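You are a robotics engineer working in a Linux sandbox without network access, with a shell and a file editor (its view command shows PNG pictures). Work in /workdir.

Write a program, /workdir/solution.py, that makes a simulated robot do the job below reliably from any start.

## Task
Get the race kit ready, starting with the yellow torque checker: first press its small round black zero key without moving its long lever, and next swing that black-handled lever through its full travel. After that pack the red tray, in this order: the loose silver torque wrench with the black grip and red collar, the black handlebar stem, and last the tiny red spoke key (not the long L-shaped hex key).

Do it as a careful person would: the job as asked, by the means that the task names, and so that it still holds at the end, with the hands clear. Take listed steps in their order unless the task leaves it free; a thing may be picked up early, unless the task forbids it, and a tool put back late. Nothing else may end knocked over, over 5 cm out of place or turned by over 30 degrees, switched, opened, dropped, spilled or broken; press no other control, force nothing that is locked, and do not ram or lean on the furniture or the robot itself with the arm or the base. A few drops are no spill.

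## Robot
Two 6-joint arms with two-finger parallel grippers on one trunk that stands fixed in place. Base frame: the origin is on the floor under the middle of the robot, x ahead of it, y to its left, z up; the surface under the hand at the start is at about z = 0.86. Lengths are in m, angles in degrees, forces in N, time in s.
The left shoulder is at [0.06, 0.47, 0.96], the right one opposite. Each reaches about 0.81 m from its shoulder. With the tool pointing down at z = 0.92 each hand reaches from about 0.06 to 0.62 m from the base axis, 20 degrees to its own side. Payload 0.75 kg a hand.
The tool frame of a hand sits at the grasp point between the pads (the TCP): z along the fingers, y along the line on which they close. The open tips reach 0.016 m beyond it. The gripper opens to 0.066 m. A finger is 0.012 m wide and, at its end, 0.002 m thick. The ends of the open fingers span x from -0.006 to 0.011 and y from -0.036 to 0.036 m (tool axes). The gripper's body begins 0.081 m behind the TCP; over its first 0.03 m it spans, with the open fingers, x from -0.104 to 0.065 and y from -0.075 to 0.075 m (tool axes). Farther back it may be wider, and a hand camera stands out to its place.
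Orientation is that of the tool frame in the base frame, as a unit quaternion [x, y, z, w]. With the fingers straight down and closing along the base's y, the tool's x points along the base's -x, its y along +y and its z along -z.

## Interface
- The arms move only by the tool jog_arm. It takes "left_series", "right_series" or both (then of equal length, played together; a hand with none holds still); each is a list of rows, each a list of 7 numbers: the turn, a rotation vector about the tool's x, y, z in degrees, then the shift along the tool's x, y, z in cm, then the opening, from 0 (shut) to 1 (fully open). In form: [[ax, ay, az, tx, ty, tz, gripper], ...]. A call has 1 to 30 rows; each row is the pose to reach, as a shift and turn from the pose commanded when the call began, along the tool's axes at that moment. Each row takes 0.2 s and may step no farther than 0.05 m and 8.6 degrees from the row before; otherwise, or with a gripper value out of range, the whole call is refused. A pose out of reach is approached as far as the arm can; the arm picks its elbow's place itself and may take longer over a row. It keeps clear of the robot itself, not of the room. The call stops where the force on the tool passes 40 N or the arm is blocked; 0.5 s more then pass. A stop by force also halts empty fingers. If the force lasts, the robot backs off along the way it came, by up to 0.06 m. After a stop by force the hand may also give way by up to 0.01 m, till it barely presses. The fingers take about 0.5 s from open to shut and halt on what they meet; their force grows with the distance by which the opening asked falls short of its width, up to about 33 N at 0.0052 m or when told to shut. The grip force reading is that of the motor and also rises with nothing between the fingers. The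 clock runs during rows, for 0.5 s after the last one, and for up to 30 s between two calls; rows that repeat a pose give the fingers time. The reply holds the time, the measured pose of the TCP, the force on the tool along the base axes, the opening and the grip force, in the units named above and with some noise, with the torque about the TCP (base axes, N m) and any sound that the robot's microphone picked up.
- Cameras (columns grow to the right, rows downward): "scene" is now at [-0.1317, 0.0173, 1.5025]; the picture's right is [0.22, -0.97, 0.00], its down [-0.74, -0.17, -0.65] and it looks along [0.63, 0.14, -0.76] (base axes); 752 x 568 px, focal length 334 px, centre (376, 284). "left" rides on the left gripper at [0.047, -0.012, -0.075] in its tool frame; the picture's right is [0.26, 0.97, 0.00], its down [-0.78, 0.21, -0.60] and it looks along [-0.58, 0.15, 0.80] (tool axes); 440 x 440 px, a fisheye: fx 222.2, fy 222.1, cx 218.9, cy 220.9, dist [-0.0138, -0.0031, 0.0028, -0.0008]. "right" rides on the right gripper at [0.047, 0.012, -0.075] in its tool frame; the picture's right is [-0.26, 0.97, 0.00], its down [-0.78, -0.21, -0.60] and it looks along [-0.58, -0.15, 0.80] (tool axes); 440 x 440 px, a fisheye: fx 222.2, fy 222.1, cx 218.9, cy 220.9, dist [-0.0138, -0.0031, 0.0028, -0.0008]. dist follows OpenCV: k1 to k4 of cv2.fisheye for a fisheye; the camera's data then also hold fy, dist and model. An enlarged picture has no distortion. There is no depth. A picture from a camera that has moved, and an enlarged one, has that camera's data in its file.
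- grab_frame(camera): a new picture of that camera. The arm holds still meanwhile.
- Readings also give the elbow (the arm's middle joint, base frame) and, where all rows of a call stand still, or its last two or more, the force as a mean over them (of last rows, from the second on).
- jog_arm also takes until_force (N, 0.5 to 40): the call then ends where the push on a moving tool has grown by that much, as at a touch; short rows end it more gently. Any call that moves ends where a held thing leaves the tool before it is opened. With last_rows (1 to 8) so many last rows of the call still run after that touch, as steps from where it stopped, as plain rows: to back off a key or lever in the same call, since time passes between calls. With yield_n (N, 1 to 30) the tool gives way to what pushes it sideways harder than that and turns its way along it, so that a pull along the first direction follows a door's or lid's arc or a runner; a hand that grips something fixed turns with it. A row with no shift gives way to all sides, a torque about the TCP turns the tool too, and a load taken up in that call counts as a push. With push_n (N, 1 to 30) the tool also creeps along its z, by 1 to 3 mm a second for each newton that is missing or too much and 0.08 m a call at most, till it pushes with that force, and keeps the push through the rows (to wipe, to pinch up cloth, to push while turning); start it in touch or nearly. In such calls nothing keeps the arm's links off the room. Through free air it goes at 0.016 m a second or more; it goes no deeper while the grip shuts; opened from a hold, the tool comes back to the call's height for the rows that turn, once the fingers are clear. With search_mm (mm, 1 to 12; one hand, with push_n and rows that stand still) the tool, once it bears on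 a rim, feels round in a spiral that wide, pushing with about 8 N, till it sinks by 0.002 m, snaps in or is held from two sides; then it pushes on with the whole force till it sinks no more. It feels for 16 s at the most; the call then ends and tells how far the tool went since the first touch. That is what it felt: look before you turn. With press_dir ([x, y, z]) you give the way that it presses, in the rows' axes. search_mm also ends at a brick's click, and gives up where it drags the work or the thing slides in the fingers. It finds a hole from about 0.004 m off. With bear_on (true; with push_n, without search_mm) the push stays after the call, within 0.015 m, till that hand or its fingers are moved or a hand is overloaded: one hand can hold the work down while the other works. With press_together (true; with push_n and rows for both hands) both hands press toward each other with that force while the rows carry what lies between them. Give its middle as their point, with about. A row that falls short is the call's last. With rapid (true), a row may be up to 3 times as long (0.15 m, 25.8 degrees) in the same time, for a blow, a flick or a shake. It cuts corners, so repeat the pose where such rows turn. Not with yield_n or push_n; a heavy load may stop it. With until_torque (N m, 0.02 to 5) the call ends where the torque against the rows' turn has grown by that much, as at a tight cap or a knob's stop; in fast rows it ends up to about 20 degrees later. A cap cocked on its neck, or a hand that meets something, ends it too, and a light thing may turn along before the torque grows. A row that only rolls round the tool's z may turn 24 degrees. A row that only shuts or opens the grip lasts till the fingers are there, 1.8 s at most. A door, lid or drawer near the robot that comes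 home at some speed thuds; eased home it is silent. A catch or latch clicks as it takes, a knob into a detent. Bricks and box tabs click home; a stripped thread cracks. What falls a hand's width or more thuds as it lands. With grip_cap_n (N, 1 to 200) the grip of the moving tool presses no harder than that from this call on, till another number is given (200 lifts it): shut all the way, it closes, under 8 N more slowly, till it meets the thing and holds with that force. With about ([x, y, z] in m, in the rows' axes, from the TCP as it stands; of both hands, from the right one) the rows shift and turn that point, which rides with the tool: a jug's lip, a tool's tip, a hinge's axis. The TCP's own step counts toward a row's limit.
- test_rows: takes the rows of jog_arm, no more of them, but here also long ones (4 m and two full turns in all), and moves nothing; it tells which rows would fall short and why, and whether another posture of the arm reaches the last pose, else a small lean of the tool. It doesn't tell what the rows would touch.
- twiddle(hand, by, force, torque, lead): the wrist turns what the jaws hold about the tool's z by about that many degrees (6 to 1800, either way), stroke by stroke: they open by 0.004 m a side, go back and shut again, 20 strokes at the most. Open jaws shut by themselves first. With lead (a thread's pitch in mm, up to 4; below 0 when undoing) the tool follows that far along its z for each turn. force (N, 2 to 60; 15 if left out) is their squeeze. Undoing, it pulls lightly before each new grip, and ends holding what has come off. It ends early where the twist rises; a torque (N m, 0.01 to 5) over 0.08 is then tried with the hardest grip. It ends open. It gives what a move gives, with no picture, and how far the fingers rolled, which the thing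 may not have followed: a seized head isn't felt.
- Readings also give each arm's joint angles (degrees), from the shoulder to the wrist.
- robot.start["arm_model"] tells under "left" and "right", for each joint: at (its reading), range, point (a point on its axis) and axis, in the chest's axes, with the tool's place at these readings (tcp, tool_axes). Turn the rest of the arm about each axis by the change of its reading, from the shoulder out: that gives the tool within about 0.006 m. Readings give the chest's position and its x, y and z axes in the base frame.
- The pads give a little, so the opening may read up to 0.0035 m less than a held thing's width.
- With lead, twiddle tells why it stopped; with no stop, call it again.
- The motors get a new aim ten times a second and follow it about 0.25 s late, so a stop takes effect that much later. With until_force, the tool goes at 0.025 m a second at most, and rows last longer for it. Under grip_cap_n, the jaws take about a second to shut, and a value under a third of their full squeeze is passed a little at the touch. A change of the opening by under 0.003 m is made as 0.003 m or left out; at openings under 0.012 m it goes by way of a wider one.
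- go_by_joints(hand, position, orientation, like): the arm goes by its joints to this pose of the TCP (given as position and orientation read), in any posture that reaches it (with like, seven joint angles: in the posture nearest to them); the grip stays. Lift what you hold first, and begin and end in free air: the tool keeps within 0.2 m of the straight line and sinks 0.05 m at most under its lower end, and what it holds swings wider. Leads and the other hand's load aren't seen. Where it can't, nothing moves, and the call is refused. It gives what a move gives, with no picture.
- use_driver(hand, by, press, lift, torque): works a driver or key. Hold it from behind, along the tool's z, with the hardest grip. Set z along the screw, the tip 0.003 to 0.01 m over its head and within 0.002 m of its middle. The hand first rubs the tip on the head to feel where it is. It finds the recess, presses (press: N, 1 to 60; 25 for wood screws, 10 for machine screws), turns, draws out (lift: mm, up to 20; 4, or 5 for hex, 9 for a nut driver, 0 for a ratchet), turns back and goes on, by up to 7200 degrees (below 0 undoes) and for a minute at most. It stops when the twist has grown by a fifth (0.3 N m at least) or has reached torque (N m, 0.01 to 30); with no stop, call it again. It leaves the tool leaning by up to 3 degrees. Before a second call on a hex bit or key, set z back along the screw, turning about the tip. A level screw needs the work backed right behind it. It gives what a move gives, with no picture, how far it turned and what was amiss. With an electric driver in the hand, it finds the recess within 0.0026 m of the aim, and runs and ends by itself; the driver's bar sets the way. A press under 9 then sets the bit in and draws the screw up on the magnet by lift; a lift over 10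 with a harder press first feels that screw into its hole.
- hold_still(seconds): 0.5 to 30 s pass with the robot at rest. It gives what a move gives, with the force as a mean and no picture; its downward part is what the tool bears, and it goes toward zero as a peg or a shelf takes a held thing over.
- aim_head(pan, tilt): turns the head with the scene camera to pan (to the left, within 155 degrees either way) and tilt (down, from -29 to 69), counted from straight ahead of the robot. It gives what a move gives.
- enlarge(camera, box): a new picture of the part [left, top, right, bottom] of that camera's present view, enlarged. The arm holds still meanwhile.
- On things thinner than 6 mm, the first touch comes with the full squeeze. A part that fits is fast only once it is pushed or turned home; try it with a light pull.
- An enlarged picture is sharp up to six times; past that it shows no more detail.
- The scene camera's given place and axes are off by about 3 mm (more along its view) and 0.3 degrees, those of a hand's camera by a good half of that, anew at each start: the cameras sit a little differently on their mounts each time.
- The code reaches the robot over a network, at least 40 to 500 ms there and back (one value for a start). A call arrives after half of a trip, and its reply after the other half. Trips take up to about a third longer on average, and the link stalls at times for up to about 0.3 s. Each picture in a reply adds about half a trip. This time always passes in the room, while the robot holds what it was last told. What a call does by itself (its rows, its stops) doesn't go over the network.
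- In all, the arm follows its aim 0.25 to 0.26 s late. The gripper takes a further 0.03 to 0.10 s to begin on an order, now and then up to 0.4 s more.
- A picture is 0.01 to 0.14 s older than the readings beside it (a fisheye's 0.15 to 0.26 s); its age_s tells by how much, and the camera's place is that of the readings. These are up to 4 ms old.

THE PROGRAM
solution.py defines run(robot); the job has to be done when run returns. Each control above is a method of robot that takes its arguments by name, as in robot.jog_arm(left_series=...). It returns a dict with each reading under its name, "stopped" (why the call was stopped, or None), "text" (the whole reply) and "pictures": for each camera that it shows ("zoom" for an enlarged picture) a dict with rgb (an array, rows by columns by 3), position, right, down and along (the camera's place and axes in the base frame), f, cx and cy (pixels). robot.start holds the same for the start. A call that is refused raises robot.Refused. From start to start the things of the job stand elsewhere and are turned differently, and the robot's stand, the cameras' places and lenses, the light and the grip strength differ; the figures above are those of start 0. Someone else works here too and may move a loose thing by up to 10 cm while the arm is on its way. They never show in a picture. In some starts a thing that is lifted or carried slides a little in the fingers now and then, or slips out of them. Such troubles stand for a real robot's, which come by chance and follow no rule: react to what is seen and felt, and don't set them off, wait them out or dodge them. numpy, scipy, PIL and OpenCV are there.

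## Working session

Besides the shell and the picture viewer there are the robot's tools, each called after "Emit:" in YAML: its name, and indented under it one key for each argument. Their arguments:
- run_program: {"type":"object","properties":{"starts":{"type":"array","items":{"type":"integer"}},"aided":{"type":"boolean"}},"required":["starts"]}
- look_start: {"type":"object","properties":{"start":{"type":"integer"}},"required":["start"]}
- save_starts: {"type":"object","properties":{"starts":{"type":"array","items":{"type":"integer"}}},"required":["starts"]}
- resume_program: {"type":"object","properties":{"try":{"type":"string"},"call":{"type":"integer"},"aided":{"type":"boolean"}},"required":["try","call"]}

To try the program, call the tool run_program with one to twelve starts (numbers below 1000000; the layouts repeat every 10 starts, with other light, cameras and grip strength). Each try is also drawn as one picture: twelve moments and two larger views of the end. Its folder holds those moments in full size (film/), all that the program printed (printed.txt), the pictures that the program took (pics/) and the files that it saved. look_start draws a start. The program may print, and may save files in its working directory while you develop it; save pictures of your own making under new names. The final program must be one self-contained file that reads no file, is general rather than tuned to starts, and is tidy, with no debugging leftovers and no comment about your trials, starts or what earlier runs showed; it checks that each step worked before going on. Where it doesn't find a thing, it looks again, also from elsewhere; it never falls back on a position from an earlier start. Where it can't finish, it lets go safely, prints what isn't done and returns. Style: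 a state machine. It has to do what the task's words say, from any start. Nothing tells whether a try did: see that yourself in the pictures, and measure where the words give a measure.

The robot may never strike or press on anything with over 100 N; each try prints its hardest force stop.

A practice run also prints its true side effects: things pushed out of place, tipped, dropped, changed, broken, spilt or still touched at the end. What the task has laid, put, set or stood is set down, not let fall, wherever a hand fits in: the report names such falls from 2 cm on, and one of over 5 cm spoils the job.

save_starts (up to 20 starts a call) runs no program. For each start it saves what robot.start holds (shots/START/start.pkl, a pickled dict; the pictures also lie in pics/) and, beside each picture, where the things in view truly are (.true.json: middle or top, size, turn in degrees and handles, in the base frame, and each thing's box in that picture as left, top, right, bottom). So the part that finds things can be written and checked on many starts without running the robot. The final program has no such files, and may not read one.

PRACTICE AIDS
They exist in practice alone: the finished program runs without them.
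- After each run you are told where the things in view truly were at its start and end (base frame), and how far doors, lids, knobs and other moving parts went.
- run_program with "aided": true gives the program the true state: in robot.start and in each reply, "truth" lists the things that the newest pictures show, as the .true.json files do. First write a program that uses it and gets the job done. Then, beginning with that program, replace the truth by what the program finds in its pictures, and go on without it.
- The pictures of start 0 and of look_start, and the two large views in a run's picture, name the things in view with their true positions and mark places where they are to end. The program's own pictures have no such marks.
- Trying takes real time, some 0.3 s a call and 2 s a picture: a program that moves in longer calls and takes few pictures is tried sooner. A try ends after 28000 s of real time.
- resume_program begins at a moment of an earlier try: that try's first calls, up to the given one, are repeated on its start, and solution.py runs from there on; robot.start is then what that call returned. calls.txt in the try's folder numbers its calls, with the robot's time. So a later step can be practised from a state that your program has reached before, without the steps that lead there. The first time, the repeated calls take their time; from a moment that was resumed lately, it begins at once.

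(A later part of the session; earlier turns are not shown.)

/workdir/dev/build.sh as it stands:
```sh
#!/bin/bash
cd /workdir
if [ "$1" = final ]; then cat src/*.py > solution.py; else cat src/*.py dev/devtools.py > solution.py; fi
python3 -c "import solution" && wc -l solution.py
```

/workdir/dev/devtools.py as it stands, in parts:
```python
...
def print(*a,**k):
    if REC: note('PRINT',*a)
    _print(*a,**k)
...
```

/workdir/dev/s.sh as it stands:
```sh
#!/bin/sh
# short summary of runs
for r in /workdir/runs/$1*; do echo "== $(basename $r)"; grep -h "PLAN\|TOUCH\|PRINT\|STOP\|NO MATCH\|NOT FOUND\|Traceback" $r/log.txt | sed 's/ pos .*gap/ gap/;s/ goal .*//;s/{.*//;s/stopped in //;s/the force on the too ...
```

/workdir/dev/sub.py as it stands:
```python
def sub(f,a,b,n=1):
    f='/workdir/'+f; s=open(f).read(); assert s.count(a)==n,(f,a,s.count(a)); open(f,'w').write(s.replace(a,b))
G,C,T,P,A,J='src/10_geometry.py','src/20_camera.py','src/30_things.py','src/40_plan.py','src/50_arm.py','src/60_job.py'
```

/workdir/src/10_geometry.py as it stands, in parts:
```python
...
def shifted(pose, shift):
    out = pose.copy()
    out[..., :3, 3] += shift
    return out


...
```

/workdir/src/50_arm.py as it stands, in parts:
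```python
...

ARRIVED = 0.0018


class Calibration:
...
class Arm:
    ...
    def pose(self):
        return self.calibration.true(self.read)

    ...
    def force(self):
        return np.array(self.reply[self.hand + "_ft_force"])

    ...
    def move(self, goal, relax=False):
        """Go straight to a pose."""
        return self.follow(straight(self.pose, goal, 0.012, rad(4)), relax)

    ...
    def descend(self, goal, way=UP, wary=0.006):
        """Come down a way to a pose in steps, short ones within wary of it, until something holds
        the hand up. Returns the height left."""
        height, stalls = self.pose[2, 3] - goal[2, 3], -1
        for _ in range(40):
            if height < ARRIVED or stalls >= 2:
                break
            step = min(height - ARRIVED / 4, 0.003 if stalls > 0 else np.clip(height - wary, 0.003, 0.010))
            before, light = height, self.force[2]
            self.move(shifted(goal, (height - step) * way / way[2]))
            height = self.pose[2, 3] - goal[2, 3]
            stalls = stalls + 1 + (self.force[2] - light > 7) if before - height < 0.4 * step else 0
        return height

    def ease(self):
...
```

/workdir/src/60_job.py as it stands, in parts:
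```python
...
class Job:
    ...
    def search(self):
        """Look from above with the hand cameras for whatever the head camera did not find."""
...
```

```bash
cd /workdir; dev/s.sh 022 12; grep -h "feel_bench" runs/022_start116/log.txt | head -16| sed 's/calibrate.feel_bench.//;s/ err .*F / F /' | cut -c1-90; echo; sed -n '/PLAN stem/,/PRINT/p' runs/022_start116/log.txt | sed 's/ err / e/;s/ lag [^F]*F/ F/' | cut -c1-150; echo;  sed -n '/PRINT grasp/,$p' runs/022_start118/log.txt | sed -n '/PLAN/,/inspect\|goal \[.*held/p' | sed 's/ err / e/;s/ lag [^F]*F/ F/' | cut -c1-150 | head -30
```

```text
== 022_start112
#32 TOUCH True tips by reading -1.8 by camera -1.7 [0. -0.1 0.1 0. -0.1 0.] shift [-0. -0. 1.5] seat [-0.1 -0. 1.7]
#57 TOUCH True tips by reading 1.1 by camera 1.8 [-0. -0.6 0.6 0.1 -0.1 0.1] shift [0. -0.1 -1.4] seat [-0.6 -0.3 -1.5]
#121 PLAN wrench right relay cost 8.5 tilt9 roll-4 open 46 spare 218/189 -> 80/58 room 45
#164 PLAN wrench left tray cost 5.8 tilt24 roll0 open 46 spare 79/90 -> 256/226 room 38
#208 PLAN stem left tray cost 19.6 tilt31 roll24 open 64 spare 22/24 -> 154/128 room 5
#255 PLAN spoke key right relay cost 5.7 tilt20 roll0 open 62 spare 116/94 -> 80/59 room 16
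#299 PLAN spoke key left tray cost 1.6 tilt8 roll0 open 54 spare 58/37 -> 222/191 room 22
PRINT The race kit is ready.
== 022_start116
#31 TOUCH True tips by reading -0.2 by camera -0.6 [0.5 0.3 -0.4 0. -0.2 0.1] shift [-0. -0. 0.5] seat [-0.2 -0.1 0.8]
#57 TOUCH True tips by reading 0.5 by camera -1.1 [0.7 1. -1.5 0.1 -0.1 0.1] shift [0. 0.1 0.6] seat [-0.5 0.7 1.1]
#117 PLAN wrench right relay cost 7.7 tilt4 roll0 open 46 spare 144/119 -> 89/67 room 45
#161 PLAN wrench left tray cost 4.3 tilt24 roll0 open 46 spare 91/101 -> 283/250 room 27
#204 PLAN stem left tray cost 8.8 tilt25 roll20 open 57 spare 41/39 -> 171/144 room 6
PRINT grasp: the fingers do not get round the stem
#220 PLAN stem left tray cost 8.9 tilt23 roll-20 open 57 spare 27/21 -> 157/130 room 8
#224 look NO MATCH shift [0. 0. 0.] [0. 0. 0.]
#230 look NO MATCH shift [0. 0. 0.] [0. 0. 0.]
#241 look NO MATCH shift [0. 0. 0.] [0. 0. 0.]
#265 PLAN spoke key left tray cost 4.0 tilt20 roll2 open 62 spare 74/53 -> 271/239 room 8
#290 look NO MATCH shift [0. 0. 0.] [0. 0. 0.]
== 022_start118
#31 TOUCH True tips by reading 0.4 by camera -0.5 [1.2 -0.5 -0.8 -0.1 -0.2 -0.] shift [0. 0. -0.4] seat [-1.3 -0.2 1.]
#58 TOUCH True tips by reading -2.2 by camera -2.6 [-0.4 -0.5 -0.4 0.1 -0.2 -0.] shift [0.1 0.1 2.2] seat [0.2 -0.3 2.5]
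#101 t144 swing_lever/draw r n4 gap 23.8 spare 259 STOP row 4 (right hand):  40 N 
#116 PLAN wrench right tray cost 7.1 tilt40 roll2 open 46 spare 286/261 -> 62/47 room 43
#173 PLAN stem left tray cost 3.8 tilt36 roll4 open 64 spare 42/73 -> 81/63 room 12
#194 look NO MATCH shift [0. 0. 0.] [0. 0. 0.]
#217 PLAN spoke key right tray cost 5.3 tilt36 roll0 open 62 spare 185/164 -> 46/30 room 10
PRINT grasp: the spoke key is not where it was
#234 PLAN spoke key right tray cost 11.9 tilt36 roll0 open 62 spare 147/140 -> 46/30 room 9
PRINT The race kit is ready.
#20 t37 descend/move r n1 pos [299.7 -420.7 911.9] F [0.6 -1. 7.5] gap 66.0 spare 359 
#21 t38 descend/move r n1 pos [298.9 -419.5 902.1] F [1.1 -1.2 7.4] gap 66.0 spare 365 
#22 t39 descend/move r n1 pos [300.3 -419.7 891.6] F [1.2 -1.1 8.3] gap 66.0 spare 371 
#23 t40 descend/move r n1 pos [300.4 -420.5 888.9] F [0. 2.6 8.3] gap 66.0 spare 373 
#24 t41 descend/move r n1 pos [300.5 -419.9 885.7] F [0. 1.7 7.2] gap 66.0 spare 374 
#25 t42 descend/move r n1 pos [299.8 -419.8 882.9] F [0.6 -1.2 8.1] gap 66.0 spare 377 
#26 t43 move r n1 pos [299.8 -419. 880.9] F [0. -1.4 8.1] gap 66.0 spare 376 
#27 t43 move r n1 pos [300.6 -420.2 879.7] F [-0.4 1.4 7.6] gap 66.0 spare 377 
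#28 t44 move r n1 pos [300.8 -420.1 878.7] F [-1.1 -0.9 11.5] gap 66.0 spare 377 
#29 t45 move r n1 pos [300.9 -420.1 878.6] F [3.8 -3.9 20.7] gap 66.0 spare 378 
#32 t49 move r n7 pos [298.6 -418.2 950.8] F [2. 0.4 -10.] gap 66.0 spare 336 
#46 t80 descend/move l n2 pos [299.3 420.8 919.2] F [-2.2 2.6 4.8] gap 66.0 spare 345 
#47 t81 descend/move l n1 pos [301.8 418. 910.4] F [0.5 0.8 8.1] gap 66.0 spare 352 
#48 t82 descend/move l n1 pos [299.9 420.3 901.9] F [0.9 -1.7 7.5] gap 66.0 spare 359 
#49 t83 descend/move l n1 pos [300.2 420.9 891.2] F [3. -2.5 7.4] gap 66.0 spare 362 
#50 t84 descend/move l n1 pos [300.4 420.3 887.1] F [1.2 1.3 8.9] gap 66.0 spare 365 

#204 PLAN stem left tray cost 8.8 tilt25 roll20 open 57 spare 41/39 -> 171/144 room 6 goal [409. 191.] 0 tcp [14. 0. 30.]
#205 t312 approach/grip l n4 pos [221.6 498.7 1122.4] F [3.9 -0.3 -3.7] gap 57.5 spare 212 
#207 t321 approach/go l n31 pos [534.7 93.4 967.] e[1.6 -2.4 2.9] F [-20.1 13.8 -3.1] gap 57.5 spare 47 
#209 look matched shift [2.4 -1.5 1.1] [-0.1 -0. -0.2]
#209 fit stem [539.7 64.2 860.] yaw 0.2 tilt 0.0 q0.92 v1.00 moved [-2.2 -1. 0.] [0. 0. 0.2] 
#210 t324 grasp/descend/move l n1 pos [534.1 94.6 951.5] e[1.4 1.9 -6.8] F [25.3 -16. 2.5] gap 57.5 spare 52 
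#211 t325 grasp/descend/move l n2 pos [536.7 87.5 949.9] e[-1.2 0.9 8.4] F [-18.2 14.2 -3.2] gap 57.5 spare 52 
#212 t326 grasp/descend/move l n1 pos [538.7 88.6 950.] e[2.5 -0.1 3.1] F [4.6 -4.3 6.1] gap 57.5 spare 51 
PRINT grasp: the fingers do not get round the stem
#220 PLAN stem left tray cost 8.9 tilt23 roll-20 open 57 spare 27/21 -> 157/130 room 8 goal [409. 191.] 0 tcp [19. 0. 30.]
#221 t353 approach/grip l n4 pos [216.7 501.2 1115.8] F [2.4 -1.8 -2.1] gap 57.1 spare 221 
#222 t358 approach/go l n20 pos [542.1 98.9 966.4] e[-1.1 2.8 1.6] F [-22.6 15.1 -5.5] gap 57.1 spare 36 
#224 look NO MATCH shift [0. 0. 0.] [0. 0. 0.]
#224 fit stem [540.8 63.2 860.] yaw 0.7 tilt 0.0 q0.88 v1.00 moved [-0.7 -2. 0.] [0. 0. 0.3] 
#225 t361 grasp/descend/move l n2 pos [544.2 90.8 955.7] e[-0.1 -0.5 -0.9] F [-22.3 15.8 -4.5] gap 57.1 spare 33 
#226 t362 grasp/descend/move l n1 pos [546.9 87. 945.6] e[0.1 -0.3 -0.1] F [-22.4 16.7 -3.6] gap 57.1 spare 32 
#227 t363 grasp/descend/move l n1 pos [549.8 84.3 938.3] e[0.7 0.7 2.7] F [-12.5 8.5 -0.3] gap 57.1 spare 31 
#228 t364 grasp/descend/move l n1 pos [550.1 81.4 925.6] e[-0.7 0.4 -2.7] F [-24.2 17.8 -3.8] gap 57.1 spare 31 
#230 look NO MATCH shift [0. 0. 0.] [0. 0. 0.]
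#230 fit stem [541.8 64.9 860.] yaw 0.4 tilt 0.0 q0.89 v0.99 moved [0.3 -0.3 0.] [0. 0. 0.] 
#231 t366 grasp/descend/move l n1 pos [553.7 78.4 915.1] e[-1. 0.4 -0.5] F [-23.6 17.3 -1.7] gap 57.1 spare 29 
#232 t367 grasp/descend/move l n1 pos [558.5 74.2 907.2] e[1.4 0. 2.1] F [-24.8 18. -1.8] gap 57.1 spare 25 
#233 t368 grasp/descend/move l n1 pos [560.5 70.8 900.8] e[1.5 -0.5 3.6] F [4.7 -3.3 5.9] gap 57.1 spare 26 
#234 t369 grasp/descend/move l n1 pos [558.2 70.6 892.5] e[-1. -0.2 -3.3] F [-25.7 18.5 -2.4] gap 57.1 spare 26 
#235 t370 grasp/descend/move l n1 pos [560.6 68.7 891.7] e[0. -0.1 1.5] F [-25.7 20. -2.9] gap 57.1 spare 24 
#236 t371 grasp/descend/move l n1 pos [560.5 69.3 890.4] e[-0.1 0.5 0.1] F [5.6 -2.8 6.1] gap 57.1 spare 24 
#237 t373 grasp/grip l n4 pos [561.7 70.3 890.9] F [-13.8 9.9 2.5] gap 31.6 spare 24 
 TIPS 7.3 gap 31.6
#238 t375 grasp/move l n7 pos [545.1 67.3 954.2] e[1.4 -1.2 -10.6] F [-0.8 0.5 -10.4] gap 31.6 spare 16 
#239 t376 grasp/rise/move l n1 pos [545.1 66.8 969.1] e[0. -0.5 4.2] F [-22. 16.5 -10.] gap 31.6 spare 14 
#241 look NO MATCH shift [0. 0. 0.] [0. 0. 0.]
#242 fit red tray [362.3 207.1 860.] yaw 0.2 tilt 0.0 q0.96 v0.95 moved [1.3 0.4 0.] [0. 0. -0.1] 
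#242 fit stem [525.4 57.2 944.2] yaw 0.7 tilt 19.9 q0.91 v0.67 moved [-0.2 1.6 4.4] [0. -0.7 0.2] 
#242 goal (array([409., 191.]), '0') held [25.3 0. 22.7] true in hand None swivel left 0.0
#243 t382 carry/go l n8 pos [427.3 192.7 966.1] e[-2.1 1.6 -0.1] F [17.3 -12.7 1.9] gap 31.6 spare 130 
#245 look matched shift [-0.8 0.3 -0.7] [0.1 0.1 0.]
#246 fit red tray [361.5 206.8 860.] yaw 0.5 tilt 0.0 q0.96 v0.82 moved [0.5 0.2 0.] [0. 0. 0.2] 
#246 fit stem [404. 193.3 939.4] yaw 0.7 tilt 0.6 q0.93 v0.66 moved [-1.3 -0. 1.4] [-0. 0.4 -0.] 
#246 goal (array([409., 191.]), '0') held [26.3 0. 21.1] true in hand None swivel left 0.0
#247 t386 set_down/descend/move l n1 pos [430.1 190.7 959.7] e[-0.5 -0.4 4.6] F [1.8 -1.8 5.5] gap 31.6 spare 131 
#248 t387 set_down/descend/move l n1 pos [431.9 191.2 950.6] e[1.3 0.1 0.8] F [2.8 -1.3 6.3] gap 31.6 spare 133 
#249 t388 set_down/descend/move l n1 pos [430.9 191.3 940.3] e[0.3 0.2 -0.3] F [3.4 -1.3 5.1] gap 31.6 spare 138 
#250 t389 set_down/descend/move l n1 pos [431.6 192.3 929.4] e[1. 1.2 -0.8] F [1.9 -2. 4.6] gap 31.6 spare 141 
#251 t390 set_down/descend/move l n1 pos [429.7 190.7 918.3] e[-0.9 -0.3 -1.2] F [4.5 -1.8 6.3] gap 31.6 spare 145 
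#252 t391 set_down/descend/move l n1 pos [430.5 191.4 908.4] e[-0.1 0.3 0.1] F [3.3 -1.2 5.2] gap 31.6 spare 149 
#253 t392 set_down/descend/move l n1 pos [431.7 191.9 898.6] e[1.1 0.8 0.3] F [2.4 -2.1 4.5] gap 31.6 spare 152 
#254 t393 set_down/descend/move l n1 pos [430.5 191.2 895.] e[-0.1 0.1 -0.7] F [-0.7 1.1 2.8] gap 31.6 spare 152 
#255 t394 set_down/descend/move l n1 pos [429.5 189.8 893.4] e[-1.1 -1.3 1.4] F [3.2 -2.4 5.7] gap 31.6 spare 153 
#256 t395 set_down/descend/move l n1 pos [431.1 190.3 891.9] e[0.5 -0.7 1.6] F [2.6 -5.5 8.4] gap 31.6 spare 153 
#257 t395 set_down/descend/move l n1 pos [431.2 190.4 891.3] e[0.6 -0.7 2.4] F [4.5 -5.7 10.8] gap 31.6 spare 153 
#258 t396 set_down/descend/move l n1 pos [431.2 190.2 891.2] e[0.6 -0.8 2.9] F [2.7 0.3 11.6] gap 31.3 spare 154 
#259 t397 set_down/let_go/ease l n1 pos [431.2 190.1 891.3] F [2. -0.9 -2.3] gap 31.3 spare 154 
#260 t399 set_down/let_go/grip l n4 pos [430.9 190.5 891.7] F [-2.7 1.7 -4.1] gap 48.3 spare 154 
#261 t401 set_down/let_go l n7 pos [428.8 189.4 976.4] e[3.2 -1. 0.3] F [-0.4 1. -9.3] gap 48.3 spare 126 
#262 t406 survey/park/go l n15 pos [221. 499.5 1120.9] e[1. -0.5 0.9] F [6. -0.3 -1.5] gap 48.3 spare 214 
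#265 found checker [540.6 -34.6 860.] yaw 0.0 tilt 0.0 q0.84 v1.00 
#265 found red tray [361.8 206.7 860.] yaw 0.5 tilt 0.0 q0.84 v1.00 
#265 found wrench [366.8 254.8 864.] yaw 177.7 tilt 0.0 q0.82 v0.98 
#265 found stem [411.9 190.3 864.] yaw 0.3 tilt 0.0 q0.83 v1.00 
#265 slit spoke key [400. 9.3 860.] yaw 54.0 tilt 0.0 q0.98 v1.00 
#265 found spoke key [400.2 9.5 860.] yaw 54.0 tilt 0.0 q1.00 v1.00 
#265 PLAN spoke key left tray cost 4.0 tilt20 roll2 open 62 spare 74/53 -> 271/239 room 8 goal [298. 174.] 60 tcp [0. 3. 22.]
#266 t414 approach/grip l n4 pos [220.2 499.9 1121.3] F [3.9 -1.2 -0.7] gap 62.6 spare 214 
#267 t420 approach/go l n20 pos [373.1 14.6 960.9] e[2.3 -1.2 3.7] F [-10.7 20.7 -5.] gap 62.6 spare 66 
#269 look matched shift [-1.4 -1. 0.7] [-0.1 0. -0.]
#269 fit spoke key [400.8 9.2 860.] yaw 54.0 tilt 0.0 q1.00 v1.00 moved [0.5 -0.3 0.] [0. 0. 0.] 
#270 t423 grasp/descend/move l n1 pos [374.3 16.3 949.8] e[0.9 1.3 -1.7] F [0.9 -3.4 4.7] gap 62.6 spare 71 
#271 t424 grasp/descend/move l n1 pos [377.1 15.1 941.4] e[-0.4 1. 1.7] F [-7.5 11.9 -1.] gap 62.6 spare 71 
#272 t425 grasp/descend/move l n1 pos [380.1 13. 934.8] e[-0.4 -0.5 3.3] F [1.6 -4. 6.6] gap 62.6 spare 72 
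#273 t426 grasp/descend/move l n1 pos [382.9 15.2 922.1] e[0. 2.3 -2.7] F [-9.2 17.5 -0.4] gap 62.6 spare 72 
#274 t426 grasp/descend/move l n1 pos [384.4 13.1 919.6] e[-0.1 0.5 -0.5] F [-11.5 18.8 -1.4] gap 62.6 spare 71 
#276 look matched shift [0.2 -0.2 -0.3] [0. 0. 0.]
#276 fit spoke key [401.2 9.9 860.] yaw 54.0 tilt 0.0 q0.98 v1.00 moved [1. 0.3 0.] [0. 0. 0.] 
#277 t429 grasp/descend/move l n1 pos [388.5 12. 911.5] e[-0.2 -0.5 1.8] F [2.3 -4.6 6.4] gap 62.6 spare 72 
#278 t430 grasp/descend/move l n1 pos [389. 12.6 899.3] e[-2.6 0.8 -2.3] F [-11.2 17.5 0.6] gap 62.6 spare 72 
#279 t431 grasp/descend/move l n2 pos [397.7 10.8 889.6] e[1.7 0. 0.3] F [-11.4 17.2 0.9] gap 62.6 spare 71 
#280 t432 grasp/descend/move l n1 pos [397.2 9.1 888.1] e[0.2 -1.5 1.5] F [2.1 -3.3 8.3] gap 62.6 spare 72 
#281 t433 grasp/descend/move l n1 pos [397.4 10.3 884.3] e[-0.1 -0.2 -0.8] F [1.1 -3.9 5.3] gap 62.6 spare 72 
#282 t434 grasp/descend/move l n1 pos [398.5 10.6 881.5] e[0.2 0.3 -1.2] F [-12. 18.4 -0.6] gap 62.6 spare 71 
#283 t435 grasp/grip l n4 pos [399.9 10.8 881.8] F [-12.5 19.6 0.] gap 37.4 spare 71 
 TIPS 1.6 gap 37.4
#284 t437 grasp/move l n7 pos [397.7 6.6 951.5] e[-0.8 -3.6 -5.7] F [-0.1 1.3 -9.6] gap 37.4 spare 49 
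#286 look matched shift [0.1 -0.2 -0.] [0.1 -0. 0.]
#287 fit red tray [360.8 206.7 860.] yaw 0.5 tilt 0.0 q0.92 v0.68 moved [-1. 0. 0.] [0. 0. 0.] 
#287 fit spoke key [393.8 7.9 935.3] yaw 72.1 tilt 2.4 q0.95 v0.83 moved [-5.7 1.7 4.2] [0. 0. -0.] 
#287 goal (array([298., 190.]), '60') held [10.2 -0. 15.] true in hand None swivel left 0.0
#288 t444 carry/go l n9 pos [300.8 189.3 959.6] e[-1.1 1.3 3.] F [7.9 -12.4 1.6] gap 37.4 spare 250 
#290 look NO MATCH shift [0. 0. 0.] [0. 0. 0.]
#291 fit red tray [361.3 206.7 860.] yaw 0.5 tilt 0.0 q0.95 v0.58 moved [-0.5 0. 0.] [0. 0. 0.] 
#291 fit spoke key [296.7 191.8 941.6] yaw 60.5 tilt 1.0 q0.00 v0.00 moved [0. 0. 0.] [0. -0. 0.] 
#291 goal (array([298., 190.]), '60') held [10.2 -0. 15.] true in hand None swivel left 0.0
#292 t448 set_down/descend/move l n1 pos [299.4 187.1 949.3] e[-2.5 -0.9 0.1] F [0.4 -0.5 6.4] gap 37.4 spare 252 
#293 t448 set_down/descend/move l n1 pos [303.6 189.3 938.5] e[1.7 1.4 -0.8] F [0.5 -2.7 7.5] gap 37.4 spare 255 
#294 t449 set_down/descend/move l n1 pos [301.8 187.8 928.1] e[-0.1 -0.2 -0.4] F [2.4 -2.2 6.6] gap 37.4 spare 261 
#295 t450 set_down/descend/move l n1 pos [303.2 188.6 917.8] e[1.3 0.6 -0.3] F [1.1 -2.2 7.4] gap 37.4 spare 265 
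#296 t451 set_down/descend/move l n1 pos [302.8 188.6 908.2] e[0.9 0.6 0.4] F [2.1 -1.9 6.4] gap 37.4 spare 269 
#297 t452 set_down/descend/move l n1 pos [301.4 187.8 899.1] e[-0.5 -0.1 0.9] F [2. -1.6 7.2] gap 37.4 spare 274 
#298 t453 set_down/descend/move l n1 pos [301.7 187.4 889.2] e[-0.2 -0.5 -0.2] F [1.2 -1.6 6.9] gap 37.4 spare 276 
#299 t454 set_down/descend/move l n1 pos [303.3 187.3 886.1] e[1.4 -0.6 -0.1] F [-0.2 -1.6 8.7] gap 37.4 spare 276 
#300 t455 set_down/descend/move l n1 pos [303.6 187.3 885.8] e[1.7 -0.7 2.7] F [2.3 -5.2 15.3] gap 37.4 spare 277 
#301 t455 set_down/descend/move l n1 pos [303.5 187.3 885.9] e[1.6 -0.6 3.1] F [5.6 -4.2 15.2] gap 37.4 spare 280 
#302 t456 set_down/let_go/ease l n1 pos [303.3 187.1 886.] F [-0.9 1.1 -1.4] gap 37.4 spare 279 
#303 t458 set_down/let_go/grip l n4 pos [303.1 186.7 886.5] F [2.4 -2.6 -1.] gap 51.3 spare 280 
#304 t460 set_down/let_go l n7 pos [294.6 188.7 968.8] e[-0.7 -2.5 -1.] F [0.8 -0.7 -10.1] gap 51.3 spare 250 
#305 t465 survey/park/go l n16 pos [220.8 497. 1119.9] e[0.8 -3. -0.1] F [2.6 -1.6 -9.3] gap 51.3 spare 214 
#308 found checker [541. -35.7 860.] yaw 0.0 tilt 0.0 q0.84 v1.00 
#308 found red tray [363.2 208.1 860.] yaw -0.0 tilt 0.0 q0.84 v1.00 
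#308 found wrench [367.8 255.9 864.] yaw 177.5 tilt 0.0 q0.81 v0.98 
#308 found stem [413.6 191.5 864.] yaw 0.0 tilt 0.0 q0.84 v1.00 
#308 slit spoke key [543.5 384.5 860.] yaw 0.0 tilt 0.0 q0.00 v1.00 
#308 slit spoke key [301.5 192.7 864.] yaw 60.0 tilt 0.0 q0.93 v1.00 
#308 found spoke key [301.5 192.7 864.] yaw 60.0 tilt 0.0 q0.93 v1.00 
PRINT The race kit is ready.

#234 PLAN spoke key right tray cost 11.9 tilt36 roll0 open 62 spare 147/140 -> 46/30 room 9 goal [432. 88.] -103 tcp [10. 0. 19.]
#235 t347 approach/grip r n4 pos [218. -501.5 1114.3] F [3.7 -1.9 -1.1] gap 62.0 spare 222 
#237 t356 approach/go r n31 pos [515.6 -257.9 953.2] e[-0.4 -2.6 -0.5] F [-9.4 -7.2 0.3] gap 62.0 spare 170 
#239 look matched shift [-0.2 1.5 0.2] [-0. -0.1 0.2]
#239 fit spoke key [579.8 -262.1 860.] yaw 138.0 tilt 0.0 q1.00 v1.00 moved [0.1 0. 0.] [0. 0. 0.] 
#240 t359 grasp/descend/move r n2 pos [523.7 -257. 943.9] e[0.2 -0.9 0.5] F [-11.7 -5.9 1.9] gap 62.0 spare 167 
#241 t360 grasp/descend/move r n2 pos [529.8 -256.6 934.5] e[-0.6 0.3 0.6] F [-12.4 -5.5 1.4] gap 62.0 spare 165 
#242 t361 grasp/descend/move r n2 pos [537.1 -257.4 923.9] e[-0.1 0.2 -0.6] F [-11.8 -5.9 1.8] gap 62.0 spare 163 
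#243 t362 grasp/descend/move r n1 pos [543.2 -259.1 917.] e[0.3 -0.9 0.3] F [-12.4 -6.3 1.7] gap 62.0 spare 161 
#245 look matched shift [0. 0. 0.1] [-0. -0. -0.]
#245 fit spoke key [580.1 -262.4 860.] yaw 138.0 tilt 0.0 q0.99 v1.00 moved [0.5 -0.4 0.] [0. 0. 0.] 
#246 t365 grasp/descend/move r n2 pos [549.1 -258.7 907.3] e[-1.4 0.6 0.5] F [-11.8 -5.7 3.1] gap 62.0 spare 159 
#247 t366 grasp/descend/move r n2 pos [557.7 -260.2 898.2] e[0.4 -0.3 0.9] F [-12.1 -5.7 2.3] gap 62.0 spare 154 
#248 t366 grasp/descend/move r n1 pos [563.3 -261.2 888.6] e[-0.5 -0.5 0.4] F [-11.8 -5.8 2.4] gap 62.0 spare 151 
#249 t368 grasp/descend/move r n1 pos [567. -260.9 884.3] e[0.6 0.1 -0.4] F [-12.2 -6.1 2.9] gap 62.0 spare 149 
#250 t368 grasp/descend/move r n1 pos [569.2 -260.8 881.1] e[0.4 0.4 -0.2] F [-12.1 -5.6 2.6] gap 62.0 spare 148 
#251 t369 grasp/descend/move r n1 pos [571.2 -260.2 880.3] e[0.9 1.2 1.2] F [-13.4 -7.6 2.] gap 62.0 spare 146 
#252 t371 grasp/grip r n4 pos [572.4 -260.7 880.9] F [-6.9 -3.8 2.8] gap 26.7 spare 145 
 TIPS 3.6 gap 26.7
#253 t373 grasp/move r n8 pos [540.1 -231.3 949.2] e[2.2 0.6 -4.5] F [1.1 0.4 -9.4] gap 26.7 spare 138 
#255 look matched shift [0. 0.1 -0.4] [-0. 0. 0.]
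#256 fit red tray [382.1 150. 860.] yaw 92.0 tilt 0.0 q0.93 v0.86 moved [0.1 0. 0.] [0. 0. 0.2] 
#256 fit spoke key [554.7 -232.6 929.5] yaw 173.8 tilt 0.3 q0.95 v0.75 moved [7.2 -0.8 1.2] [-0. 0. -0.] 
#256 goal (array([416., 87.]), '-88') held [0.7 0. 24.8] true in hand None swivel left 0.0
#258 t388 carry/go r n48 pos [421. 72.7 972.] e[4.5 0.8 13.4] F [-18.9 -22.5 -5.3] gap 26.7 spare 19 
#260 look matched shift [1.4 0.2 0.4] [0. 0. -0.1]
#261 fit red tray [382.3 150. 860.] yaw 92.2 tilt 0.0 q0.93 v0.79 moved [0.3 0. 0.] [0. 0. 0.3] 
#261 fit spoke key [422.5 85.2 946.5] yaw -87.8 tilt 1.4 q0.00 v0.00 moved [0.3 -3. -6.3] [-0. 0. -0.] 
#261 goal (array([416., 87.]), '-88') held [0.7 0. 24.8] true in hand None swivel left 0.0
#262 t392 set_down/descend/move r n1 pos [415.4 70.9 950.5] e[-1.1 -1.1 -12.1] F [22.7 25.8 1.4] gap 26.7 spare 24 
```

```bash
cd /workdir/dev && python3 - <<'EOF'
from sub import *
sub(A,'''ARRIVED = 0.0018
''','''ARRIVED = 0.0018
BEYOND_FRICTION = 10.0
''')
sub(A,'''            if height < ARRIVED or stalls >= 2:
''','''            if height < ARRIVED or stalls > 2:
''')
sub(A,'''            before, light = height, self.force[2]
            self.move(shifted(goal, (height - step) * way / way[2]))
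            height = self.pose[2, 3] - goal[2, 3]
            stalls = stalls + 1 + (self.force[2] - light > 7) if before - height < 0.4 * step else 0
''','''            self.move(shifted(goal, (height - step) * way / way[2]))
            before, height = height, self.pose[2, 3] - goal[2, 3]
            pressing = self.stopped or self.force[2] > BEYOND_FRICTION
            stalls = stalls + 1 + 2 * pressing if before - height < 0.4 * step else 0
''')
EOF
./build.sh; cd ..; grep -h "descend" runs/021*/log.txt | grep -v feel_bench | python3 -c "
import sys,re,numpy as np
R=[]
for l in sys.stdin:
    m=re.search(r'pos \[(.*?)\].*F \[(.*?)\]',l); z=float(m[1].split()[2]); f=float(m[2].split()[2])
    if z>905: R.append(f)
print(len(R),np.percentile(R,[50,90,99,100]))"; grep -h "descend.*STOP" runs/0[12]*/log.txt | grep -v feel | cut -c1-170 | sed 's/ err .*F / F /' | head
```

```text
1994 solution.py
465 [3.5   6.5   7.336 7.7  ]
#110 t172 set_down/descend/move r n2 pos [340.7 130.7 939.2] F [-13. -22.3 -8.9] gap 15.2 spare 8 STOP stopped in row 2 (right hand)
#111 t173 set_down/descend/move r n2 pos [340.2 126. 904.5] F [-15.6 -28.5 -7.6] gap 15.2 spare 16 STOP stopped in row 2 (right 
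#111 t171 set_down/descend/move r n2 pos [337.7 126.1 938.9] F [-12.1 -19.6 -9.3] gap 15.2 spare 26 STOP stopped in row 2 (right
#112 t172 set_down/descend/move r n1 pos [337.4 120.5 904.4] F [-8.1 -16.1 -5.2] gap 15.2 spare 36 STOP stopped in row 1 (righ
#113 t174 set_down/descend/move r n2 pos [333. 118.5 887.6] F [-11.5 -20.6 -4.3] gap 15.2 spare 47 STOP stopped in row 2 (right 
#271 t396 grasp/descend/move l n2 pos [544.2 202. 950.7] F [-19.4 6.6 -7.4] gap 57.0 spare 14 STOP stopped in row 2 (left hand): t
```

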